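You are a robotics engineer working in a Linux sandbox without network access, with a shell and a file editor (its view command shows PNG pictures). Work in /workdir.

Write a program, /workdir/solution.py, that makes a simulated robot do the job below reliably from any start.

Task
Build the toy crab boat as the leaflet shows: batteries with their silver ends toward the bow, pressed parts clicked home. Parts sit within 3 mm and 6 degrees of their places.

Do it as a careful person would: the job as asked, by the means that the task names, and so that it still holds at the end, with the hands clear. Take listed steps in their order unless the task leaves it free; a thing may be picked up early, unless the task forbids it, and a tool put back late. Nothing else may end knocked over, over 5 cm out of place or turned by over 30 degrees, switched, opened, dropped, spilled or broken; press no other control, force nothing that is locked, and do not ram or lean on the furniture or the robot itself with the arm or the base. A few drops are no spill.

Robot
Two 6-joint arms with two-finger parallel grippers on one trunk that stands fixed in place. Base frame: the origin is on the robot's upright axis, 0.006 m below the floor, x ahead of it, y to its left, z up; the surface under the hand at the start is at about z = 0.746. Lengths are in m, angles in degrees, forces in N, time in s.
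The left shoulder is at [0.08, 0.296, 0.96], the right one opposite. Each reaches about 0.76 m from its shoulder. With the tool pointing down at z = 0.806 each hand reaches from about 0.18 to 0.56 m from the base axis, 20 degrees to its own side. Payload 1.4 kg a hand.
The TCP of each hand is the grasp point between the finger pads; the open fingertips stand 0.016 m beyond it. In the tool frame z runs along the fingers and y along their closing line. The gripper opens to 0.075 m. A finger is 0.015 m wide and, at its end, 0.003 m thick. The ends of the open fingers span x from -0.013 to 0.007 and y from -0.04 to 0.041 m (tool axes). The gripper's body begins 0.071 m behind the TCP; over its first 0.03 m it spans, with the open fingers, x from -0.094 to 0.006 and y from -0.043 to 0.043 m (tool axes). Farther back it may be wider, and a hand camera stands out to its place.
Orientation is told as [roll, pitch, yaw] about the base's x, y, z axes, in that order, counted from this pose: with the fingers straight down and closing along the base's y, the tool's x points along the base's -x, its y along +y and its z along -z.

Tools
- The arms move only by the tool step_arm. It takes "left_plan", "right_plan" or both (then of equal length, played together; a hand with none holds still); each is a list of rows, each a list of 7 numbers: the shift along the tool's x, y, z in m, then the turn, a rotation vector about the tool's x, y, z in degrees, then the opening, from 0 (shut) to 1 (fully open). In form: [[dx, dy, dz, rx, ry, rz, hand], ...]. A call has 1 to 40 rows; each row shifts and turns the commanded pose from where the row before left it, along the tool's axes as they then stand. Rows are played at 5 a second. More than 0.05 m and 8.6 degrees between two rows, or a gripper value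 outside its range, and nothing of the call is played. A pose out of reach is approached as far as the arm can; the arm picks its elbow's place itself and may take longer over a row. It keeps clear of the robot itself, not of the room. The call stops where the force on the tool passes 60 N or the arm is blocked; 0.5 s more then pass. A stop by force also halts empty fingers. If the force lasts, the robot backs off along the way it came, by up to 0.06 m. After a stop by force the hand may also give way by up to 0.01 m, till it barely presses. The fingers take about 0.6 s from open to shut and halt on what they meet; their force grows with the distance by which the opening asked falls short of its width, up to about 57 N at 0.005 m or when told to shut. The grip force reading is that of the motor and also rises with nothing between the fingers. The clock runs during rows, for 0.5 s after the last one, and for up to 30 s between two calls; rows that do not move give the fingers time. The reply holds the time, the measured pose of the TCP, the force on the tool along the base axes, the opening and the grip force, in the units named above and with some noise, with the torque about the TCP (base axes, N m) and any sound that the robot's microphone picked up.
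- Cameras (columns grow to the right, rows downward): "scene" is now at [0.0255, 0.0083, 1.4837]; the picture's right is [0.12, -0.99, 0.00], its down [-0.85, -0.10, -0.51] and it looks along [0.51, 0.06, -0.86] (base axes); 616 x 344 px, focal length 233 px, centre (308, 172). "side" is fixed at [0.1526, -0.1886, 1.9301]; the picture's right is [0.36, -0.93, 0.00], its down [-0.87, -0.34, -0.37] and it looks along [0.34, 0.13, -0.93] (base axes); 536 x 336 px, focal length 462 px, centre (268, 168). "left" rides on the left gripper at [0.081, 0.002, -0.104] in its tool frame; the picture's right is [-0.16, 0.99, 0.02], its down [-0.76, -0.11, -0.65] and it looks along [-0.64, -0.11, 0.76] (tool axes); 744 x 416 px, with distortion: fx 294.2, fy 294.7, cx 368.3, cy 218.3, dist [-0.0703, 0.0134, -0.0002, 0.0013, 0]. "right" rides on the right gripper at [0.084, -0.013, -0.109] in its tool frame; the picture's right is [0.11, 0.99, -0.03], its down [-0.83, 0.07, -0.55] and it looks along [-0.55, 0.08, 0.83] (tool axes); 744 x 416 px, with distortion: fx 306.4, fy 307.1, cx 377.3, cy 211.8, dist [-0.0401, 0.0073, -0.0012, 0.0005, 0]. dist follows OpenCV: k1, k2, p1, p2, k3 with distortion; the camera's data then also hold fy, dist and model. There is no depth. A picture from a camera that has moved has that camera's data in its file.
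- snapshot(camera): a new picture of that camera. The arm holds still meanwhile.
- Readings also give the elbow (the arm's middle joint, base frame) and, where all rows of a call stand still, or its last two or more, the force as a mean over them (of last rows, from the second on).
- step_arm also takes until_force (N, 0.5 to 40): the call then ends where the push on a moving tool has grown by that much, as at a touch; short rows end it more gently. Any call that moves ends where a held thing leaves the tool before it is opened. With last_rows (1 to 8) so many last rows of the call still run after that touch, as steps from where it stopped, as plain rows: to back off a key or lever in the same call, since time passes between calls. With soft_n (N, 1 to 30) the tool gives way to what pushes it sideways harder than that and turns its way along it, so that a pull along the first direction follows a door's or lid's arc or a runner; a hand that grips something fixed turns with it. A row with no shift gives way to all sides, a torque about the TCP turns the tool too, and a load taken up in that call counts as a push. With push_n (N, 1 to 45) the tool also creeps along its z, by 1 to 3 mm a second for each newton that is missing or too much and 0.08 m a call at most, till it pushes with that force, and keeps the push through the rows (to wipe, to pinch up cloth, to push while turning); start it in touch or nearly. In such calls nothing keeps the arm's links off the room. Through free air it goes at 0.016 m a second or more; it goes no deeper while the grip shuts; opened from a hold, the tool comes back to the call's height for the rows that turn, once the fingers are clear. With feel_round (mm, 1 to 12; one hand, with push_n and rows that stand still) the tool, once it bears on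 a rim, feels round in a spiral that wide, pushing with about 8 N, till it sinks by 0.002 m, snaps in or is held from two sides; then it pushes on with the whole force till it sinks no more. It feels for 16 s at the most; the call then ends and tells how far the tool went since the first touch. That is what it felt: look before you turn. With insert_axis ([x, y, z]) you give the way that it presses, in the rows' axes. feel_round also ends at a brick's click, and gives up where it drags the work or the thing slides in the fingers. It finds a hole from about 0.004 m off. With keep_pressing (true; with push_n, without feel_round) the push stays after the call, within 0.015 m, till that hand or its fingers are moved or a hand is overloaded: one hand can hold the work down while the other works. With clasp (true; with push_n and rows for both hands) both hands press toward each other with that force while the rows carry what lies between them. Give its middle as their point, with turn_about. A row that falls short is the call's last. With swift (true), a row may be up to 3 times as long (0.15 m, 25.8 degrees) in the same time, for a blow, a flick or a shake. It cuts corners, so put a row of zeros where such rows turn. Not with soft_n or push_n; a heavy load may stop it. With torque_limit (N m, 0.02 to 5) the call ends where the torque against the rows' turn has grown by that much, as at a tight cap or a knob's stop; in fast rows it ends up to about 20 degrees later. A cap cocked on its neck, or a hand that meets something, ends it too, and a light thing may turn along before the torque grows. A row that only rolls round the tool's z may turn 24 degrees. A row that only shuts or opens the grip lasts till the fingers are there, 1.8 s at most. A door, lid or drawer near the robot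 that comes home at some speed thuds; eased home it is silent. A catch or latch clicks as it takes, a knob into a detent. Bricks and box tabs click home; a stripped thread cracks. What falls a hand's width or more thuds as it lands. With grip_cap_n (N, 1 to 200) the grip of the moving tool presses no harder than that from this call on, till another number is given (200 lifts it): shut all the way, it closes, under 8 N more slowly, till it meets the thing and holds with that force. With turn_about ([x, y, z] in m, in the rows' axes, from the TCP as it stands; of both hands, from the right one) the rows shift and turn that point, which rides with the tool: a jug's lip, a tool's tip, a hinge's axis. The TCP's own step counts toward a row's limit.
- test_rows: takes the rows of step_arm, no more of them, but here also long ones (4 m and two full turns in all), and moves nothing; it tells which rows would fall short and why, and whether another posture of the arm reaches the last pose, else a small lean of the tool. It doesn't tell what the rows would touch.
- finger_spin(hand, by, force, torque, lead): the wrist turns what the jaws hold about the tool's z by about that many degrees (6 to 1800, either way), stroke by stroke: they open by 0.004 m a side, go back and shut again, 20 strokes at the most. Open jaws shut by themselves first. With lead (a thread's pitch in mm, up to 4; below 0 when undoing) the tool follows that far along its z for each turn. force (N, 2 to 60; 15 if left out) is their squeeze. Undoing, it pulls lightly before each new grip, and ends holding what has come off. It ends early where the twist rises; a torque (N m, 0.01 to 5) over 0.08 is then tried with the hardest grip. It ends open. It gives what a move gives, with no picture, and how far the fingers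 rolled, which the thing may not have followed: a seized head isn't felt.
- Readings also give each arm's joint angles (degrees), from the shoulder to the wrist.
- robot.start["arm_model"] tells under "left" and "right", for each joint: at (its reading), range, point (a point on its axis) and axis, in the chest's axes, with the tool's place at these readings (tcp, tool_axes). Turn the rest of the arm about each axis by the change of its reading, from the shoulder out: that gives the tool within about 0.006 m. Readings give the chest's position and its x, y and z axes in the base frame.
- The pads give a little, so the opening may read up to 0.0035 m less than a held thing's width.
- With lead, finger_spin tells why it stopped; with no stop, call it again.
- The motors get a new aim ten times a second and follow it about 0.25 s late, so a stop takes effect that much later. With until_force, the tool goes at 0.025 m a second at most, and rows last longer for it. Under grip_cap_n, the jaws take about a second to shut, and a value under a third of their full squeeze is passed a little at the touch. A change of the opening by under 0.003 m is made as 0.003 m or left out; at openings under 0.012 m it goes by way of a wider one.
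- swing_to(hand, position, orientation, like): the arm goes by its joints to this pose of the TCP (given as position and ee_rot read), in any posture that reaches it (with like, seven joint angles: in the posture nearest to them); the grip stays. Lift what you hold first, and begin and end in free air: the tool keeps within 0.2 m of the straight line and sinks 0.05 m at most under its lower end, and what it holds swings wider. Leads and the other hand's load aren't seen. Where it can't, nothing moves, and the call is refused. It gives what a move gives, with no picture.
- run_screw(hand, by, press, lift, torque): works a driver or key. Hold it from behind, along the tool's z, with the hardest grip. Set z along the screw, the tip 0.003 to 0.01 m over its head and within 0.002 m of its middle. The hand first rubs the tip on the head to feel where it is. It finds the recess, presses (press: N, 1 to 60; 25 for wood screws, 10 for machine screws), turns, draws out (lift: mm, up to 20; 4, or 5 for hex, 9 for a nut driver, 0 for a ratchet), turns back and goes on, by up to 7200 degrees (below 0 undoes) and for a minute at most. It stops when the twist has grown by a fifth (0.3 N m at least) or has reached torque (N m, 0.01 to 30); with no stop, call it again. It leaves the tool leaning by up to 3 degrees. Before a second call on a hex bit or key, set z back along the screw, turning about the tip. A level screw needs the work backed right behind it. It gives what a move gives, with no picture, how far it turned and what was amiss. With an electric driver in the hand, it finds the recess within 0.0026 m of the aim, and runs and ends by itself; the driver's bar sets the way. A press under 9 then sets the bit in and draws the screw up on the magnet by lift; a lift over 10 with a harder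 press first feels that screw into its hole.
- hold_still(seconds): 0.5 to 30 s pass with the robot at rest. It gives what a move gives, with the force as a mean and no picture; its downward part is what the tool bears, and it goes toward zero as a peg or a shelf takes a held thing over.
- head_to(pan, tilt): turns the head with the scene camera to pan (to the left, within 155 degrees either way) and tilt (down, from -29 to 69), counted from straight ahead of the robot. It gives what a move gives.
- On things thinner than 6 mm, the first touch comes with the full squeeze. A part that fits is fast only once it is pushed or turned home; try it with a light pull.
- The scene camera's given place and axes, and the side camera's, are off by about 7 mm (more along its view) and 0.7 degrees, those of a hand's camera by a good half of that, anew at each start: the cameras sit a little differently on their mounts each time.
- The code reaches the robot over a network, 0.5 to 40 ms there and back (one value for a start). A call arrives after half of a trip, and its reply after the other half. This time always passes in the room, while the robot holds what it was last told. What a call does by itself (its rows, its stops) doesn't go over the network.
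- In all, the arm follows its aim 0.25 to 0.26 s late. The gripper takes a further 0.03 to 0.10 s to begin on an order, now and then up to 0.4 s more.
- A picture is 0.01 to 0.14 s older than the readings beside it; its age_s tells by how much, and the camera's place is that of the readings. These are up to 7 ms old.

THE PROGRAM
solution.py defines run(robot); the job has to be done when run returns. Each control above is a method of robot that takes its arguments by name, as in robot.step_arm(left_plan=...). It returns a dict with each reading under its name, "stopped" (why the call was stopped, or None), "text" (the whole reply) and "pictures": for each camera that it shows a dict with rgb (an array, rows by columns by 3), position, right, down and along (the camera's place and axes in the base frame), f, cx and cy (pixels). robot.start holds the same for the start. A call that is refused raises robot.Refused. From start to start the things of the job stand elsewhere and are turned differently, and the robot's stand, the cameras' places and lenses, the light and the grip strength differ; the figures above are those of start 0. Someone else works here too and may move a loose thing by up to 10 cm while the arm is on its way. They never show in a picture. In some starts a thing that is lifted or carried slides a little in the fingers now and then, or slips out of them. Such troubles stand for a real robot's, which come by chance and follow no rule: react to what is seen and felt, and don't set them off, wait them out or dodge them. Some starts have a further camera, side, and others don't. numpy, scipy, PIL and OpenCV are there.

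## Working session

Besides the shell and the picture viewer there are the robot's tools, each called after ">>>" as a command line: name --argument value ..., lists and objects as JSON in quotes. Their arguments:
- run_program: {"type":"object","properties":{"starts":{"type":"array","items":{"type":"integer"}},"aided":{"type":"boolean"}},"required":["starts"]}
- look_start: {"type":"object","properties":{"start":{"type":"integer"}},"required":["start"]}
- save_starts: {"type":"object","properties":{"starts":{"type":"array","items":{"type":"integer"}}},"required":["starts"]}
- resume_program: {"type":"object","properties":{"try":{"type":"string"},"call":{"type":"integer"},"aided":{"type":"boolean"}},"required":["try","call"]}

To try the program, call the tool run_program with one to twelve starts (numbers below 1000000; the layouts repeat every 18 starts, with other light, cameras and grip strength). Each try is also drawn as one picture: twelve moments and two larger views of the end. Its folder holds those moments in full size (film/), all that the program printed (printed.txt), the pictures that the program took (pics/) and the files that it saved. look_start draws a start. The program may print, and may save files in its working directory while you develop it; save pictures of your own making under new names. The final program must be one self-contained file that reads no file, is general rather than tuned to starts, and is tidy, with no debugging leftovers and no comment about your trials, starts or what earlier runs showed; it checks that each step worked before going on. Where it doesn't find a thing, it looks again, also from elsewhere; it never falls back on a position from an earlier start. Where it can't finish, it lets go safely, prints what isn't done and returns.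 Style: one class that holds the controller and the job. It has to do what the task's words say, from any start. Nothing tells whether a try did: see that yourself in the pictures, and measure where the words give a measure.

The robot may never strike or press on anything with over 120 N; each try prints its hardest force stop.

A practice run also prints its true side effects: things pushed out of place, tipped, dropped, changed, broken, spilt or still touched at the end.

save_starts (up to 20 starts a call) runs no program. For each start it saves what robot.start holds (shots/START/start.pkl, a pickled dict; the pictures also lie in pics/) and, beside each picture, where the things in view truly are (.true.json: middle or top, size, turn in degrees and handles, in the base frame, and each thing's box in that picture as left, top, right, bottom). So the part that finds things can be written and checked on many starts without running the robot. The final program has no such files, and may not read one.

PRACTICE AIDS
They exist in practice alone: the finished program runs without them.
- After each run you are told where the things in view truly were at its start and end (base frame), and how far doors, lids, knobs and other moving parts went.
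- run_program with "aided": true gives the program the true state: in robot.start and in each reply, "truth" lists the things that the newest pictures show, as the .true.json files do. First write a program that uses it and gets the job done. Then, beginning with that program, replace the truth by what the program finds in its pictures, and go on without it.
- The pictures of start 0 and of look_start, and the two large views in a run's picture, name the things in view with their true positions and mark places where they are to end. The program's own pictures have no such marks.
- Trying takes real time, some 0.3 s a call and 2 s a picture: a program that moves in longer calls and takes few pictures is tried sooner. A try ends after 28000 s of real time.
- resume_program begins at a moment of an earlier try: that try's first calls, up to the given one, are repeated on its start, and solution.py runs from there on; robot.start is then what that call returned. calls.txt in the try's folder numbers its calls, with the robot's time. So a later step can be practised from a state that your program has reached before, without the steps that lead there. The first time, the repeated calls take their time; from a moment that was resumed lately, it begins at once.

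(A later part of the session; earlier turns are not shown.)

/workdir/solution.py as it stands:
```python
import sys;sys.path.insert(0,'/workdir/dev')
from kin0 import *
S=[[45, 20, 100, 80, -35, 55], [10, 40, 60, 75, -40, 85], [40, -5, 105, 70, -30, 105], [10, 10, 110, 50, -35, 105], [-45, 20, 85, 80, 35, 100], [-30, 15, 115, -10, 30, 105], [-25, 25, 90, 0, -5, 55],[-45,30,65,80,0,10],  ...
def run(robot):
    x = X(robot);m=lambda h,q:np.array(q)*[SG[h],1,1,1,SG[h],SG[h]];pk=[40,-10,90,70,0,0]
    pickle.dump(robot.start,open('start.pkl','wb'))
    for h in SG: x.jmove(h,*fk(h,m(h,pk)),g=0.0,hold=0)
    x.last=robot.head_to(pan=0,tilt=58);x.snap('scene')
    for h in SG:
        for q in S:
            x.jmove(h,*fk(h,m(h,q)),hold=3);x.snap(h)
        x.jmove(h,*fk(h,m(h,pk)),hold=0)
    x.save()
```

View /workdir/dev/v.png

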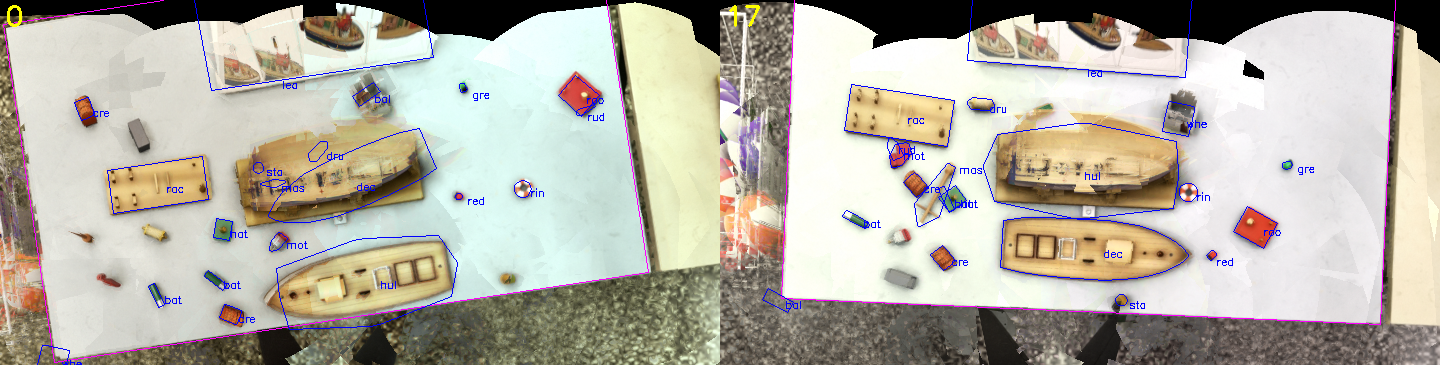

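```bash
cd /workdir; ls; ls src dev runs; wc -l src/*; cat build.py; cat src/00_head.py src/10_arm.py
```

```text
build.py
dev
pics
runs
shots
solution.py
src
start0
dev:
__pycache__
base0.py
data.py
design.py
det.py
errfit.py
init9.py
initall.py
kin0.py
leaf.py
leaflet.png
lib.py
lv.py
meas.py
mont.py
ortho.py
paints.py
poses9.pkl
sfm.py
shapefit.py
show9.py
showdet.py
sub.py
tab.py
v.png
v2.png
vis.py
zoom.py

runs:
002_start1
003_start0
004_start9
005_start9
006_start0
007_start9
008_start9
009_start0
009_start1
009_start2
009_start3
010_start0
011_start0
012_start9
013_start0
013_start1
013_start10
013_start11
013_start12
013_start2
013_start3
013_start4
013_start5
013_start6
013_start7
013_start8
014_start13
014_start14
014_start15
014_start16
014_start17

src:
00_head.py
10_arm.py
20_camera.py
30_mesh.py
35_shapes.py
37_robot.py
40_edges.py
45_find.py
   97 src/00_head.py
   83 src/10_arm.py
  164 src/20_camera.py
  117 src/30_mesh.py
  206 src/35_shapes.py
   29 src/37_robot.py
  159 src/40_edges.py
  230 src/45_find.py
 1085 total
import glob,sys
# python3 build.py [dev_main.py] : dev/lib.py always; solution.py = lib (+ dev main)
src='\n\n'.join(open(f).read().rstrip('\n')+'\n' for f in sorted(glob.glob('/workdir/src/*.py')))
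open('/workdir/dev/lib.py','w').write(src)
if len(sys.argv)>1:
    extra='' if sys.argv[1]=='final' else '\n\n'+'\n'.join(open(f).read() for f in sys.argv[1:])
    open('/workdir/solution.py','w').write(src+extra)
"""Builds the toy crab boat as its leaflet shows.

Lengths are in millimetres and angles in degrees, except where the robot is spoken to.
A pose is a 4 x 4 matrix; most helpers also take stacks of poses.
"""
import itertools
from types import SimpleNamespace as Record

import cv2
import numpy as np
from scipy import ndimage, sparse
from scipy.sparse.csgraph import connected_components
from scipy.spatial import ConvexHull, cKDTree
from scipy.spatial.transform import Rotation

X, Y, Z = np.eye(3)


# ---------------------------------------------------------------- poses

def pose(rot=np.eye(3), at=(0, 0, 0)):
    rot, at = np.asarray(rot, float), np.asarray(at, float)
    out = np.zeros(np.broadcast_shapes(rot.shape[:-2], at.shape[:-1]) + (4, 4))
    out[..., :3, :3], out[..., :3, 3], out[..., 3, 3] = rot, at, 1
    return out


def shift(x=0.0, y=0.0, z=0.0):
    return pose(at=np.stack(np.broadcast_arrays(x, y, z), -1))


def skew(v):
    out = np.zeros(np.shape(v)[:-1] + (3, 3))
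    out[..., 0, 1], out[..., 0, 2], out[..., 1, 2] = -v[..., 2], v[..., 1], -v[..., 0]
    return out - out.swapaxes(-1, -2)


def turn(axis, degrees):
    k, a = skew(np.asarray(axis, float)), np.radians(np.asarray(degrees, float))[..., None, None]
    return pose(np.eye(3) + np.sin(a) * k + (1 - np.cos(a)) * (k @ k))


def inverse(t):
    rot = t[..., :3, :3].swapaxes(-1, -2)
    return pose(rot, -(rot @ t[..., :3, 3:])[..., 0])


def carry(t, points):
    """Points (n x 3, or a single one) as each of the poses places them."""
    points = np.asarray(points, float)
    if points.ndim == 1:
        return t[..., :3, :3] @ points + t[..., :3, 3]
    return points @ t[..., :3, :3].swapaxes(-1, -2) + t[..., None, :3, 3]


def nudge(six):
    """The pose of a shift and a rotation vector (radians)."""
    six = np.asarray(six, float)
    return pose(Rotation.from_rotvec(six[..., 3:]).as_matrix(), six[..., :3])


def six_of(t):
    """The inverse of nudge."""
    spin = Rotation.from_matrix(t[..., :3, :3].reshape(-1, 3, 3)).as_rotvec()
    return np.concatenate([t[..., :3, 3], spin.reshape(t.shape[:-2] + (3,))], -1)


def length(v):
    return np.sqrt(np.einsum("...i,...i", v, v))


def unit(v):
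    v = np.asarray(v, float)
    return v / np.maximum(length(v), 1e-12)[..., None]


def dot(a, b):
    return np.einsum("...i,...i", a, b)


def angle(a, b):
    return np.degrees(np.arccos(np.clip(dot(unit(a), unit(b)), -1, 1)))


def apart(a, b):
    """Distance and angle between poses."""
    trace = np.einsum("...ij,...ij", a[..., :3, :3], b[..., :3, :3])
    return length(a[..., :3, 3] - b[..., :3, 3]), np.degrees(np.arccos(np.clip((trace - 1) / 2, -1, 1)))


def heading(v):
    return np.degrees(np.arctan2(v[..., 1], v[..., 0]))


def pairs(a, b):
    """Every product of a pose of the first stack with one of the second."""
    return (np.reshape(a, (-1, 1, 4, 4)) @ np.reshape(b, (1, -1, 4, 4))).reshape(-1, 4, 4)
# ---------------------------------------------------------------- the arms

SIDE = {"left": 1, "right": -1}
OTHER = {"left": "right", "right": "left"}
JOINT_AXES = np.array([Z, Y, Y, Y, X, Z])
JOINT_ZEROS = (0, 0, -90, -90, 0, 0)
LINKS = ((0, 0, 0), (20, 0, 0), (0, 0, 264), (245, 0, 60), (0, 0, -74), (0, 0, 0))
TOOL = pose(np.diag([-1.0, 1.0, -1.0]), (-44, 0, -166.3))
JOINT_LOW = np.array([-110, -60, 26, -86, -84, -116])
JOINT_HIGH = np.array([110, 115, 168, 86, 84, 116])


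def arm_root(hand):
    return shift(60, 300 * SIDE[hand], 960)


def mirrored(hand, joints):
    """A posture of the left arm, for either arm."""
    s = SIDE[hand]
    return np.asarray(joints, float) * [s, 1, 1, 1, s, s]


def arm_frames(root, joints):
    """Poses of the six joints and, last, of the tool."""
    joints = np.asarray(joints, float)
    frame, frames = root, []
    for j in range(6):
        step = turn(JOINT_AXES[j], joints[..., j] + JOINT_ZEROS[j])
        step[..., :3, 3] = LINKS[j]
        frame = frame @ step
        frames.append(frame)
    return np.stack(frames + [frame @ TOOL], -3)


def tool_pose(root, joints):
    return arm_frames(root, joints)[..., 6, :, :]


def joint_lines(frames):
    """A point on each joint's axis, and the axis."""
    return frames[..., :6, :3, 3], (frames[..., :6, :3, :3] @ JOINT_AXES[:, :, None])[..., 0]


def jacobian(frames, point):
    """Shift of a point and turn (radians) for a degree of each joint."""
    at, axes = joint_lines(frames)
    return np.radians(np.concatenate([np.cross(axes, point[..., None, :] - at), axes], -1)).swapaxes(-1, -2)


def gravity_torque(frames):
    """What the arm's own weight asks of each joint, in N m."""
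    at, axes = joint_lines(frames)
    middles = [(at[..., j, :] + at[..., j + 1, :]) / 2 for j in (1, 2, 3, 4)]
    middles.append(carry(frames[..., 5, :, :], (0, 0, -70)))
    torque = np.zeros(at.shape[:-1])
    for link, (mass, middle) in enumerate(zip((1.4, 1.0, 0.45, 0.4, 0.6), middles), 1):
        torque += dot(np.cross(middle[..., None, :] - at, -0.0098 * mass * Z), axes) * (np.arange(6) <= link)
    return torque


def solve_arm(root, tool):
    """The joint angles that give a tool pose; the elbow is straight where it is out of reach."""
    tool = inverse(root) @ tool
    x, z = tool[..., :3, 0], tool[..., :3, 2]
    wrist = tool[..., :3, 3] - 166.3 * z - 44 * x
    yaw = np.arctan2(wrist[..., 1], wrist[..., 0])
    c, s = np.cos(yaw), np.sin(yaw)
    pitch = np.arctan2(-z[..., 0] * c - z[..., 1] * s, -z[..., 2])
    roll = np.arcsin(np.clip(z[..., 1] * c - z[..., 0] * s, -1, 1))
    out = length(wrist[..., :2]) + 74 * np.sin(pitch) - 20
    up = wrist[..., 2] + 74 * np.cos(pitch)
    upper, fore = 264, np.hypot(245, 60)
    bend = np.arccos(np.clip((out ** 2 + up ** 2 - upper ** 2 - fore ** 2) / (2 * upper * fore), -1, 1))
    shoulder = np.arctan2(out, up) - np.arctan2(fore * np.sin(bend), upper + fore * np.cos(bend))
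    elbow = bend + np.arctan2(60, 245)
    ahead = np.stack([np.cos(pitch) * c, np.cos(pitch) * s, -np.sin(pitch)], -1)
    spin = np.arctan2(dot(x, np.cross(z, ahead)), -dot(x, ahead))
    return np.degrees(np.stack([yaw, shoulder, elbow, pitch - shoulder - elbow + np.pi, roll, spin], -1))


def joint_room(joints):
    """How far the tightest joint is from its limit."""
    return np.minimum(joints - JOINT_LOW, JOINT_HIGH - joints).min(-1)
```

```bash
cd /workdir; cat src/20_camera.py src/30_mesh.py
```

```text
# ---------------------------------------------------------------- cameras

def camera_pose(picture):
    u, _, v = np.linalg.svd(np.stack([picture["right"], picture["down"], picture["along"]], 1))
    return pose(u @ v, 1000 * np.array(picture["position"]))


def new_view(picture):
    """A picture with its lens and the pose that the robot gives for it."""
    return Record(rgb=np.ascontiguousarray(picture["rgb"], np.uint8), pose=camera_pose(picture),
                  focal=np.array([picture["f"], picture.get("fy", picture["f"])], float),
                  centre=np.array([picture["cx"], picture["cy"]], float) - 0.5,
                  dist=np.array(picture.get("dist", np.zeros(5)), float))


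def to_pixels(view, local):
    """Where points, given in the camera's axes, show in its picture."""
    flat = np.clip(local[..., :2] / np.maximum(local[..., 2:], 1e-3), -3, 3)
    x, y = flat[..., 0], flat[..., 1]
    k1, k2, p1, p2, _ = view.dist
    r2 = x * x + y * y
    near = np.minimum(r2, 3.0)
    grow = 1 + near * (k1 + k2 * near)
    return np.stack([x * grow + 2 * p1 * x * y + p2 * (r2 + 2 * x * x),
                     y * grow + 2 * p2 * x * y + p1 * (r2 + 2 * y * y)], -1) * view.focal + view.centre


def to_rays(view, pixels):
    """Directions of pixels in the camera's axes, at a depth of one."""
    lens = np.array([[view.focal[0], 0, view.centre[0]], [0, view.focal[1], view.centre[1]], [0, 0, 1]])
    flat = cv2.undistortPointsIter(np.array(pixels, float).reshape(-1, 1, 2), lens, view.dist, None, None,
                                   (cv2.TERM_CRITERIA_COUNT, 12, 0)).reshape(-1, 2)
    return np.c_[flat, np.ones(len(flat))]


def in_picture(view, pixels, border=2):
    rows, columns = view.rgb.shape[:2]
    return ((pixels >= border) & (pixels <= (columns - 1 - border, rows - 1 - border))).all(-1)


def sample(image, pixels):
    """The image's values between its pixels."""
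    flat = np.reshape(pixels, (-1, 2))
    block = np.zeros((len(flat) // 256 + 1, 256, 2), np.float32)
    block.reshape(-1, 2)[:len(flat)] = flat
    out = cv2.remap(image, block, None, cv2.INTER_LINEAR, borderMode=cv2.BORDER_REPLICATE)
    return out.reshape((-1,) + image.shape[2:])[:len(flat)].reshape(pixels.shape[:-1] + image.shape[2:])


# ---------------------------------------------------------------- calibration

# The faults of an arm's readings, six numbers a row: the joints' offsets, their sag for each N m,
# their play, the camera's misplacement on its bracket, and the arm's on the trunk.
FAULT_MEAN = np.array([[0, 0, 0, 0, 0, 0], [0, .05, .03, .42, .95, .3], [-.18, -.07, -.045, -.08, -.045, -.08],
                       [0, 0, 0, 0, 0, 0], [0, 0, 0, 0, 0, 0]])
FAULT_SPREAD = np.array([[1.2, 1.2, .8, .8, 2.2, 2], [.01, .025, .04, .12, .3, .1], [.04, .03, .03, .03, .03, .03],
                         [2.5, 2.5, 5, .008, .008, .008], [1.5, 1.5, 1.5, .002, .002, .002]])
WRIST_PLAY = np.array([0, 0, 0, .07, .11, 0])


def true_joints(joints, lean, faults):
    """Where the links stand when the motors read joints and lag their aim to the side given by lean."""
    torque = gravity_torque(arm_frames(np.eye(4), joints))
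    return joints + faults[0] + faults[1] * torque + faults[2] * lean + WRIST_PLAY * np.tanh(torque / .03)


def find_marks(view, mask):
    """Distinct spots of a picture: their rays and descriptors."""
    sift = cv2.SIFT_create(1200, contrastThreshold=0.02, enable_precise_upscale=True)
    spots, words = sift.detectAndCompute(view.rgb, mask)
    if len(spots) < 20:
        return np.zeros((0, 3)), np.zeros((0, 128), np.float32)
    return to_rays(view, [spot.pt for spot in spots]), np.sqrt(words / words.sum(1, keepdims=True))


def match_marks(one, two, turned):
    """Indices of the marks that two pictures share; turned is about the rotation between the cameras."""
    if not (len(one[0]) and len(two[0])):
        return []
    like = one[1] @ two[1].T
    rows, best = np.arange(len(like)), like.argmax(1)
    first = like[rows, best]
    mutual = first >= like.max(0)[best]
    like[rows, best] = 0
    rows = rows[mutual & (1 - first < 0.55 * (1 - like.max(1)))]
    if len(rows) < 15:
        return []
    essential, good = cv2.findEssentialMat(one[0][rows, :2], two[0][best[rows], :2], np.eye(3),
                                           cv2.USAC_FAST, 0.999, 1 / 300)
    if good is None or good.sum() < 14:
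        return []
    if min(apart(pose(rot), turned)[1] for rot in cv2.decomposeEssentialMat(essential[:3])[:2]) > 16:
        return []
    rows = rows[good.ravel() > 0]
    return zip(rows, best[rows])


def track_marks(views, marks):
    """Marks seen in three pictures or more: for each sighting the picture, the mark's number and the ray."""
    first = np.cumsum([0] + [len(rays) for rays, _ in marks])
    links = np.array([(first[i] + a, first[j] + b) for i, j in itertools.combinations(range(len(views)), 2)
                      for a, b in match_marks(marks[i], marks[j], inverse(views[j].pose) @ views[i].pose)])
    graph = sparse.coo_matrix((np.ones(len(links)), links.reshape(-1, 2).T), (first[-1], first[-1]))
    track = connected_components(graph, directed=False)[1]
    picture = np.repeat(np.arange(len(views)), np.diff(first))
    sightings = np.bincount(track)
    pictures = np.bincount(np.unique(np.c_[track, picture], axis=0)[:, 0])
    keep = ((sightings >= 3) & (sightings == pictures))[track]
    return picture[keep], np.unique(track[keep], return_inverse=True)[1], np.vstack([m[0] for m in marks])[keep]


def triangulate(cameras, track, rays):
    way, origin = unit((cameras[:, :3, :3] @ rays[..., None])[..., 0]), cameras[:, :3, 3]
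    across = np.eye(3) * (1 + 1e-5) - way[:, :, None] * way[:, None]
    normal, known = np.zeros((track.max() + 1, 3, 3)), np.zeros((track.max() + 1, 3, 1))
    np.add.at(normal, track, across)
    np.add.at(known, track, across @ (origin + 1000 * way)[..., None])
    points = np.linalg.solve(normal, known)[..., 0]
    behind = dot(points[track] - origin, way) < 40
    points[track[behind]] = (origin + 1500 * way)[behind]
    return points


def bundle_adjust(views, sightings, predict):
    """Both arms' faults, from marks seen in many pictures; predict(faults) gives the cameras' poses.

    Also gives the pose of each picture, the marks' places and the share of sightings that fit."""
    picture, track, rays = sightings
    count, marks = len(views), track.max() + 1
    mean, spread = np.tile(FAULT_MEAN.ravel(), 2), np.tile(FAULT_SPREAD.ravel(), 2)
    slack = np.ravel([[.3] * 3 + [.0011] * 3 if view.hand else [8] * 3 + [.013] * 3 for view in views])
    faults, cameras, blocks = mean.copy(), predict(mean), np.arange(len(rays) + 1)
    for step, blur in enumerate([30] * 5 + [10] * 5 + [3] * 5 + [1] * 5 + [.5] * 6):
        if step % 5 == 0:
            points = triangulate(cameras[picture], track, rays) if blur > .5 else points
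            back = inverse(predict(faults))
            effect = np.array([six_of(back @ predict(faults + d)).ravel() * 1e4 for d in 1e-4 * np.eye(len(mean))]).T
        back = inverse(cameras)[picture]
        local = carry(back, points[track][:, None])[:, 0]
        depth = np.maximum(local[:, 2:], 20)
        miss = 300 * (local[:, :2] / depth - rays[:, :2])
        weight = (local[:, 2] > 20) / np.hypot(blur, length(miss))
        lens = np.concatenate([np.eye(2) / depth[..., None], -(local[:, :2] / depth ** 2)[..., None]], 2)
        lens *= 300 * weight[:, None, None]
        by_point = lens @ back[:, :3, :3]
        a = sparse.bsr_matrix((np.concatenate([-lens, lens @ skew(local)], 2), picture, blocks),
                              shape=(2 * len(rays), 6 * count))
        b = sparse.bsr_matrix((by_point, track, blocks), shape=(2 * len(rays), 3 * marks))
        own = np.tile(np.eye(3) * (3e-6 if blur < 3 else 3e-7), (marks, 1, 1))
        np.add.at(own, track, by_point.swapaxes(1, 2) @ by_point)
        own = sparse.bsr_matrix((np.linalg.inv(own), np.arange(marks), np.arange(marks + 1)))
        error, mixed = (miss * weight[:, None]).ravel(), a.T @ b
        astray = six_of(inverse(predict(faults)) @ cameras).ravel() / slack
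        trust = np.repeat(1 / np.sqrt(1 + length(astray.reshape(-1, 6)) ** 2 / 50), 6)
        tie = np.hstack([np.eye(6 * count), -effect]) * (trust / slack)[:, None]
        normal = tie.T @ tie + np.diag(np.r_[np.zeros(6 * count), spread ** -2])
        slope = tie.T @ (astray * trust) + np.r_[a.T @ error - mixed @ (own @ (b.T @ error)),
                                                 (faults - mean) / spread ** 2]
        normal[:6 * count, :6 * count] += (a.T @ a - mixed @ own @ mixed.T).toarray()
        change = -np.linalg.solve(normal, slope)
        points = points - (own @ (b.T @ error + mixed.T @ change[:6 * count])).reshape(-1, 3)
        cameras, faults = cameras @ nudge(change[:6 * count].reshape(-1, 6)), faults + change[6 * count:]
    fits = length(miss) < 1
    return faults.reshape(2, -1, 6), cameras, points[np.bincount(track, fits) >= 3], fits.mean()
# ---------------------------------------------------------------- meshes

PAINTS = {
    "any": (0, 0, 0, 9, 9, 9),
    "robot": (0, 0, 0, 9, 9, 9),
    "table": (-0.18, 0.004, 0.007, 0.21, 0.02, 0.015),
    "wood": (-0.32, 0.078, 0.13, 0.36, 0.063, 0.015),
    "brown": (-0.89, 0.1, 0.109, 0.53, 0.081, 0.015),
    "slipway": (-0.98, 0.087, 0.129, 0.51, 0.04, 0.023),
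    "spar": (-0.67, 0.125, 0.16, 0.34, 0.063, 0.015),
    "blue": (-1.04, 0.045, 0.017, 0.36, 0.044, 0.044),
    "oxide": (-0.88, 0.257, 0.151, 0.42, 0.097, 0.017),
    "black": (-1.22, 0.092, 0.115, 0.52, 0.12, 0.032),
    "white": (-0.0, 0.018, 0.019, 0.3, 0.038, 0.015),
    "shade": (-0.57, 0.02, 0.039, 0.35, 0.02, 0.015),
    "steel": (-0.32, 0.006, 0.004, 0.38, 0.02, 0.015),
    "lead": (-0.68, 0.007, 0.002, 0.43, 0.02, 0.015),
    "brass": (-0.53, 0.065, 0.183, 0.46, 0.083, 0.041),
    "red": (-0.65, 0.322, 0.169, 0.28, 0.089, 0.022),
    "cell": (-1.05, -0.136, 0.042, 0.42, 0.05, 0.016),
    "green": (-0.7, -0.116, 0.042, 0.27, 0.043, 0.015),
    "net": (-0.85, 0.218, 0.205, 0.38, 0.068, 0.021),
    "orange": (-0.34, 0.186, 0.144, 0.38, 0.19, 0.015),
    "yellow": (-0.59, 0.108, 0.216, 0.25, 0.05, 0.018),
    "rope": (-0.13, 0.033, 0.087, 0.22, 0.033, 0.015),
    "glass": (-1.17, -0.007, -0.004, 0.52, 0.031, 0.016),
    "red lamp": (-0.66, 0.403, 0.204, 0.23, 0.098, 0.029),
    "green lamp": (-0.65, -0.26, 0.077, 0.29, 0.064, 0.02),
}
PAINT = {name: number for number, name in enumerate(PAINTS)}
ALONG_X, ALONG_Y = turn(Y, 90), turn(X, 90)


def loft(rings, paints, at=np.eye(4), hollow=False):
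    """A skin over rings of corners, capped at both ends or, if hollow, closed from the last ring to the first.

    There is one paint for all, one for each band, or one for each facet."""
    rings = np.array(rings, float)
    count, size = rings.shape[:2]
    here = np.arange(count * size).reshape(count, size)
    ahead, bands = np.roll(here, -1, 1), count if hollow else count - 1
    a, b, c, d = here[:bands], ahead[:bands], np.roll(ahead, -1, 0)[:bands], np.roll(here, -1, 0)[:bands]
    paints = np.vectorize(PAINT.get)(paints)
    paints = np.broadcast_to(paints[:, None] if paints.ndim == 1 else paints, a.shape)
    faces, colours = [np.stack([a, b, c], -1), np.stack([a, c, d], -1)], [paints, paints]
    if not hollow:
        hub = np.full(size, count * size)
        faces += [np.stack([hub, ahead[0], here[0]], -1)[None], np.stack([hub + 1, here[-1], ahead[-1]], -1)[None]]
        colours += [paints[:1], paints[-1:]]
    corners = np.vstack([*rings, rings[0].mean(0), rings[-1].mean(0)])
    return carry(at, corners), np.vstack(faces).reshape(-1, 3), np.vstack(colours).ravel()


def oblong(long, wide, z):
    return [(a * long / 2, b * wide / 2, z) for a, b in ((1, 1), (-1, 1), (-1, -1), (1, -1))]


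def block(paint, x, y, long, wide, low, high):
    return loft([oblong(long, wide, low), oblong(long, wide, high)], paint, shift(x, y))


def fence(paint, x, long, wide, wall, low, high):
    inner = long - 2 * wall, wide - 2 * wall
    return loft([oblong(long, wide, low), oblong(long, wide, high), oblong(*inner, high), oblong(*inner, low)],
                paint, shift(x), hollow=True)


def lathe(paints, profile, at=np.eye(4), hollow=False, facets=24):
    a = np.arange(facets) * 2 * np.pi / facets
    circle = np.c_[np.cos(a), np.sin(a), 0 * a] / np.sinc(1 / facets)
    return loft([radius * circle + z * Z for radius, z in profile], paints, at, hollow)


def rod(paint, radius, low, high, at=np.eye(4)):
    return lathe(paint, [(radius, low), (radius, high)], at, facets=24 if radius > 5 else 12)


def peg(paint, x, y, radius, low, high, chamfer):
    return lathe(paint, [(radius, low), (radius, high - chamfer), (radius - chamfer, high)], shift(x, y), facets=16)


def slab(paint, outline, low, high, at=np.eye(4), hub=None):
    """A plate; where its outline is notched, hub is a point from which all of the outline is in sight."""
    corners, faces, paints = loft([[(x, y, z) for x, y in outline] for z in (low, high)], paint)
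    if hub:
        corners[-2:, :2] = hub
    return carry(at, corners), faces, paints


def mesh_of(solids, scale=1.0):
    """Joins solids, and lists their edges with the faces on either side."""
    first = np.cumsum([0] + [len(solid[0]) for solid in solids])
    corners = scale * np.vstack([solid[0] for solid in solids])
    faces = np.vstack([solid[1] + offset for solid, offset in zip(solids, first)])
    paints = np.concatenate([solid[2] for solid in solids])
    a, b, c = corners[faces.T]
    doubled = np.cross(b - a, c - a)
    normals = unit(doubled)
    sides = np.sort(np.stack([faces, np.roll(faces, -1, 1)], -1).reshape(-1, 2), 1)
    order = np.lexsort(sides.T)
    left, right = order[::2] // 3, order[1::2] // 3
    marked = (dot(normals[left], normals[right]) < 0.6) | (paints[left] != paints[right])
    kept = marked | (dot(normals[left], normals[right]) < 0.99999)
    middle = (corners.min(0) + corners.max(0)) / 2
    return Record(corners=corners, faces=faces, paints=paints, normals=normals, areas=length(doubled) / 2,
                  edges=sides[order[::2]][kept], beside=np.c_[left, right][kept], marked=marked[kept],
                  middle=middle, radius=length(corners - middle).max())


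def surface_points(mesh, count):
    """Points spread evenly over a mesh, and the faces that they lie on."""
    run = np.cumsum(mesh.areas)
    steps = (np.arange(count) + 0.5) * run[-1] / count
    face = np.searchsorted(run, steps)
    a, b, c = mesh.corners[mesh.faces[face].T]
    out, round_about = np.sqrt((run[face] - steps) / mesh.areas[face])[:, None], np.arange(count)[:, None] * 0.618034 % 1
    return a + out * (b - a + round_about * (c - b)), face
```

```bash
cd /workdir; cat src/35_shapes.py src/37_robot.py
```

```text
# ---------------------------------------------------------------- the kit, at its nominal size

# Every shape has x toward the bow and z up, as it sits in the finished boat.
STATIONS = np.array([-180, -140, -100, -60, -20, 20, 50, 80, 110, 135, 155, 170, 180])
BEAM = np.array([46.0, 53.0, 55.5, 57.7, 57.6, 57.2, 54.8, 50.9, 43.2, 34.0, 23.3, 12.3, 2.3])


def waterline(z, breadth=1, inset=0, stern=-180, stem=180):
    x = stern + (STATIONS + 180) * (stem - stern) / 360
    port = np.stack(np.broadcast_arrays(x, np.maximum(BEAM * breadth - inset, 0.3), z), 1)
    return np.vstack([port * (1, -1, 1), port[::-1]])


def hull_shape():
    floor, rim, stern, inside, wall = 25.5, 69.4, -180.1, -175.8, 3.9
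    shell = [waterline(20, 0.632, 0, stern, 138), waterline(35.6, 0.885, 0, stern, 156.0),
             waterline(rim, 1.004, 0, stern, 179.6), waterline(rim, 1, wall, inside, 177.3),
             waterline(40, 9 / 10, wall, inside, 158), waterline(floor, 2 / 3, wall, inside, 140)]
    wide, slot, tall, bed, thick, kerb, high = 10.2, 7.4, 36.6, 29.1, 2.8, 2.6, 30.4
    saddle = [(0, floor), (wide, floor), (wide, tall), (slot, tall), (slot, bed), (0, bed)]
    post, pin, span, plate, contact, tab = 5.4, 2.7, 17.0, 26.8, 9.2, 40.6
    cells = (-66.2, -6.1)
    return [loft(shell, ["oxide", "blue", "wood", "wood", "wood"]),
            fence("black", -122.2, 36.5, 30.4, kerb, floor, high), fence("wood", 58.0, 60.2, 30.2, kerb, floor, high),
            *[slab("black", saddle, -thick, thick, shift(x + end) @ turn(Z, a) @ ALONG_Y, (9, floor + 1))
              for x in cells for end in (-span, span) for a in (90, -90)],
            *[block("steel", x + end, 0, 3 / 2, contact, floor, tab) for x in cells for end in (-plate, plate)],
            *[solid for x in (-165.4, 145.1) for solid in (rod("wood", post, floor, rim, shift(x)),
                                                           peg("wood", x, 0, pin, rim, 77, 1))],
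            peg("brass", -190.5, 0, 2.8, 40, 59.2, 1), block("brass", -188, 0, 16, 13.6, 35.7, 40.4),
            block("slipway", -17.7, 0, 344.9, 129.4, 0, 8.2), block("slipway", -177.8, 0, 12.1, 66.3, 8, 22.0),
            *[block("steel", -10.0, y, 23.7, 26.3, 0, 3.8) for y in (-78.6, 77.6)]]


def deck_shape():
    top, wall = 4.2, 2.8
    rail = np.interp(STATIONS, (-180, -20, 50, 110, 155, 180), (11.3, 11.3, 12.3, 16.0, 19.5, 21.9))
    tray = [waterline(0), waterline(top), waterline(rail), waterline(rail, 1, wall, wall - 180, 176),
            waterline(top, 1, wall, wall - 180, 176), waterline(top, 1, wall + 1, wall - 179, 173)]
    long, wide, frame, high = 35.3, 45.2, 2.2, 9.6
    foot, head, tall, notch, out, thick = 10.7, 7.8, 24.0, 17.1, 21.0, 2.3
    cheek = [(0, top), (foot, top), (head, tall), (4.1, tall), (2.7, notch), (0, notch)]
    return [loft(tray, ["brown", "white", "brown", "white", "wood"]),
            *[fence("black", x, long, wide, frame, top, high) for x in (-136.3, -96.2)],
            fence("white", -54.1, 32.3, 38.4, 3.2, top, 11.0),
            *[slab("black", cheek, -thick, thick, shift(-13.1, y) @ turn(Z, a) @ ALONG_Y, (6, top + 4))
              for y in (-out, out) for a in (0, 180)],
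            block("wood", 46.1, 0, 49.4, 43.2, top, 17.3), peg("brown", 94.1, 0, 2.9, top, 16.2, 1),
            rod("brown", 6.4, top, 19.3, shift(124.2)),
            *[rod("brown", 3.2, 1, top + 1 / 20, shift(x)) for x in (-165.3, 145.1)]]


def rack_shape():
    top, out = 6.2, 25.1
    post = shift(78.7, -24.6)
    return [block("wood", 0, 0, 200, 90, 0, top), rod("wood", 2.4, top, 15.7, shift(75.2, 25.1)),
            rod("wood", 5.4, top, 32.6, post), rod("wood", 3.3, top, 50, post),
            *[solid for x in (-82.3, -48.3) for y in (-out, out) for solid in (
                block("wood", x, y, 6, 15, top, 9), *[block("wood", x, y + d, 6, 3, top, 17.9) for d in (-9, 9)])],
            *[block("wood", x, 0, 3.8, 36.1, top, 9.2) for x in (-2.4, 20.4)]]


def ballast_shape():
    return [block("lead", 0, 0, 53.6, 23.6, 0, 15.3)]


def motor_shape():
    wide, tall, end, axle = 22.8, 17.0, 14.5, shift(z=9) @ ALONG_X
    a = np.radians([b + c for b in (0, 90, 180, 270) for c in (0, 45, 90)])
    casing = [np.repeat(oblong(tall - 4, wide - 4, x), 3, 0) + r * np.c_[np.cos(a), np.sin(a), 0 * a]
              for x, r in ((-end, 1), (1 - end, 2), (7.0, 2), (end - 1, 2), (end, 1))]
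    return [loft(casing, ["steel", "steel", "red", "red"], axle),
            rod("steel", 1, -22, -14, axle), rod("brass", 2.6, -27, -20.4, axle)]


def battery_shape():
    radius, end = 6.8, 24.2
    return [lathe(["cell", "steel"], [(radius, -end), (radius, 9.3), (radius, end)], ALONG_X)]


def rudder_shape():
    radius, bore, foot, thick, aft, crown, fore = 6.7, 3.0, 18.3, 1.8, -35.8, 40.1, -9.0
    blade = [(-30.8, 0), (fore, 0), (fore, 20), (-6, 20), (-6, crown), (-16.0, crown), (aft, 22.0), (aft, 4.1)]
    return [lathe("oxide", [(radius, foot), (radius, 42), (bore, 42), (bore, foot)], hollow=True),
            slab("oxide", blade, -thick, thick, ALONG_Y)]


def creel_shape():
    base, half, spring, top, end, hoop, band = 4, 15.0, 10.5, 26.7, 19.2, 6.0, 1.2
    arch = [(half * np.cos(a), spring + (top - spring) * np.sin(a)) for a in np.linspace(0, np.pi, 11)]
    ribs = np.array([hoop - band, hoop + band, end - 2 * band, end - 1 / 10, end])
    rings = [[(x, z, y) for x, z in [(half, base), *arch, (-half, base)]] for y in np.r_[-ribs[::-1], ribs]]
    return [block("brown", 0, 0, 28.9, 38.9, 0, base), loft(rings, ["net", "black"] * 4 + ["net"], ALONG_Y)]


def drum_shape():
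    flange, inner, outer = 10.7, 14.5, 17.8
    return [rod("rope", 8.7, -inner, inner, ALONG_Y), rod("brass", 2.4, -26, 26, ALONG_Y),
            rod("brass", flange, inner, outer, ALONG_Y), rod("brass", flange, -outer, -inner, ALONG_Y)]


def hatch_shape():
    under, top = 5.7, 8.3
    return [block("green", 0, 0, 25, 31, 0, under), block("green", 0, 0, 34.1, 40.0, under, top),
            rod("brass", 5.8, top, 18.9)]


def mast_shape():
    foot = 7.9
    return [lathe("spar", [(foot, 0), (foot, 14.9), (3.7, 18), (2.7, 125)]),
            rod("spar", 1.8, -26, 26, shift(z=97.4) @ ALONG_Y),
            lathe("white", [(2, 124), (4.2, 127), (4.1, 130), (2, 133)], facets=12)]


def ring_shape():
    a = np.arange(12) * np.pi / 6
    radius, half = 12.5, 5.1
    return [lathe([(["orange"] * 3 + ["white"] * 3) * 4],
                  np.c_[radius + 5.0 * np.cos(a), half + half * np.sin(a)], hollow=True)]


def wheelhouse_shape():
    long, wide, sill, lintel = 56.2, 50.2, 24.6, 35.3
    return [fence(["white", "white", "shade", "white"], 0, long, wide, 3.3, 0, 41.8),
            *[block("glass", long / 2, y, 1, 10.7, sill, lintel) for y in (-14.5, 0, 14.5)],
            *[block("glass", 13.5, y, 18.3, 1, sill, lintel) for y in (-wide / 2, wide / 2)],
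            *[block("brown", -13.0, y, 15.5, 1, 3.5, 34.5) for y in (-wide / 2, wide / 2)]]


def roof_shape():
    under, top = 6.5, 10.2
    return [block("red", 0, 0, 49, 43, 0, under), block("red", 0, 0, 65.5, 55.5, under, top),
            rod("wood", 5.7, top, 22.2, shift(-16.1)),
            *[peg("brass", 20.1, y, 2.1, top, 18.5, 1 / 2) for y in (-18.0, 18.0)]]


def light_shape(paint):
    radius, glass, base = 6.6, 6.3, 3.9
    return [rod("black", radius, 0, base), lathe(paint, [(glass, base), (glass, 13.6), (2.8, 16.5)])]


def stack_shape():
    radius, bore, top = 10.7, 6.2, 35.0
    return [lathe(["yellow", "black", "black", "black", "yellow"],
                  [(radius, 0), (radius, 26.3), (radius, top), (bore, top), (bore, 0)], hollow=True)]


def twofold(axis, height=0):
    return shift(z=height) @ turn(axis, [0, 180]) @ shift(z=-height)


def design(solids, twins=np.eye(4)[None], axis=None):
    """A kind of thing: its shape, the turns that leave it looking the same, and the axis of a round one."""
    return Record(solids=solids, twins=twins, axis=axis)


DESIGNS = {
    "hull": design(hull_shape()),
    "deck": design(deck_shape()),
    "rack": design(rack_shape()),
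    "roof": design(roof_shape()),
    "wheelhouse": design(wheelhouse_shape()),
    "creel": design(creel_shape(), twofold(Z)),
    "hatch": design(hatch_shape(), twofold(Z)),
    "ballast": design(ballast_shape(), pairs(twofold(X, 7.8), twofold(Z))),
    "battery": design(battery_shape(), axis=X),
    "ring": design(ring_shape(), twofold(X, 5), Z),
    "rudder": design(rudder_shape()),
    "stack": design(stack_shape(), axis=Z),
    "drum": design(drum_shape(), twofold(Z), Y),
    "motor": design(motor_shape(), twofold(X, 9)),
    "mast": design(mast_shape(), twofold(Z)),
    "red light": design(light_shape("red lamp"), axis=Z),
    "green light": design(light_shape("green lamp"), axis=Z),
}


def new_thing(kind, scale):
    made = DESIGNS[kind]
    twins = pose(made.twins[:, :3, :3], scale * made.twins[:, :3, 3])
    thing = Record(kind=kind, mesh=mesh_of(made.solids, scale), twins=twins, axis=made.axis, pose=None)
    thing.rests = resting_poses(thing)
    return thing


def lookalikes(thing, step):
    """All turns that leave a thing looking the same, for a round one in steps of so many degrees."""
    return thing.twins if thing.axis is None else pairs(thing.twins, turn(thing.axis, np.arange(0, 360, step)))


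def resting_poses(thing):
    """The ways in which a thing can lie on a level top, with its middle over the origin; the upright way first."""
    corners = thing.mesh.corners
    a, b, c = corners[thing.mesh.faces.T]
    volumes = dot(a, np.cross(b, c))
    centre = volumes @ (a + b + c) / 4 / volumes.sum()
    planes = ConvexHull(corners - centre).equations
    planes = planes[np.argsort(-planes[:, 3])]
    feet = -planes[:, :3] * planes[:, 3:]
    ups, turns = [Z], lookalikes(thing, 10)[:, :3, :3]
    for plane in planes[(feet @ planes[:, :3].T + planes[:, 3]).max(1) < 1e-6]:
        if angle((turns @ -plane[:3])[:, None], np.array(ups)).min() > 35:
            ups.append(-plane[:3])
    rests = np.array([pose(Rotation.align_vectors([Z], [up])[0].as_matrix()) for up in ups])
    middles = carry(rests, thing.mesh.middle)
    return shift(-middles[:, 0], -middles[:, 1], -carry(rests, corners)[..., 2].min(1)) @ rests
# ---------------------------------------------------------------- the robot's own shape

# Sections of a finger: z, its two ends along x, and its inner and outer face beyond half the opening.
FINGER = np.array([(-58, -94, 6.3, 2.8, 23), (-50, -76, 6.3, 2.5, 22), (-40, -57, 6.3, 1.8, 19),
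                   (-30, -44, 6.3, 1.2, 14.5), (-20, -34, 6.3, .7, 10), (-10, -25, 6.3, .4, 6),
                   (0, -18, 6.3, .2, 4.2), (10, -11, 5.5, 0, 2.5), (15.5, -6, 3, 0, 1.2)])


def finger_shape(side, margin):
    rings = [[(x, side * y, z + margin) for x, y in ((fore + margin, outer + margin), (aft - margin, outer + margin),
                                                     (aft - margin, inner), (fore + margin, inner))][::side]
             for z, aft, fore, inner, outer in FINGER]
    return [loft(rings, "robot")]


FINGER_MESHES = {side: mesh_of(finger_shape(side, 0.8)) for side in (1, -1)}
PALM_MESH = mesh_of([block("robot", -44, 0, 106, 132, -95, -56), block("robot", -44, 0, 80, 80, -230, -95),
                     block("robot", 30, 0, 100, 24, -135, -112)])
CAMERA_MESH = mesh_of([block("robot", 0, 0, 44, 44, -34, 4)])
LINK_MESHES = {j: mesh_of([rod("robot", 58, -50, length(np.array(LINKS[j + 1])) + 50,
                               turn(Y, np.degrees(np.arctan2(LINKS[j + 1][0], LINKS[j + 1][2]))))]) for j in (1, 2, 3)}


def arm_bodies(frames, opening, mount, own):
    """What of an arm can hide things from a camera, which may be its own."""
    bodies = [(PALM_MESH, frames[6])] + [(FINGER_MESHES[s], frames[6] @ shift(y=s * opening / 2)) for s in (1, -1)]
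    if not own:
        bodies += [(CAMERA_MESH, frames[6] @ mount)] + [(LINK_MESHES[j], frames[j]) for j in LINK_MESHES]
    return [Record(mesh=mesh, pose=place) for mesh, place in bodies]
```

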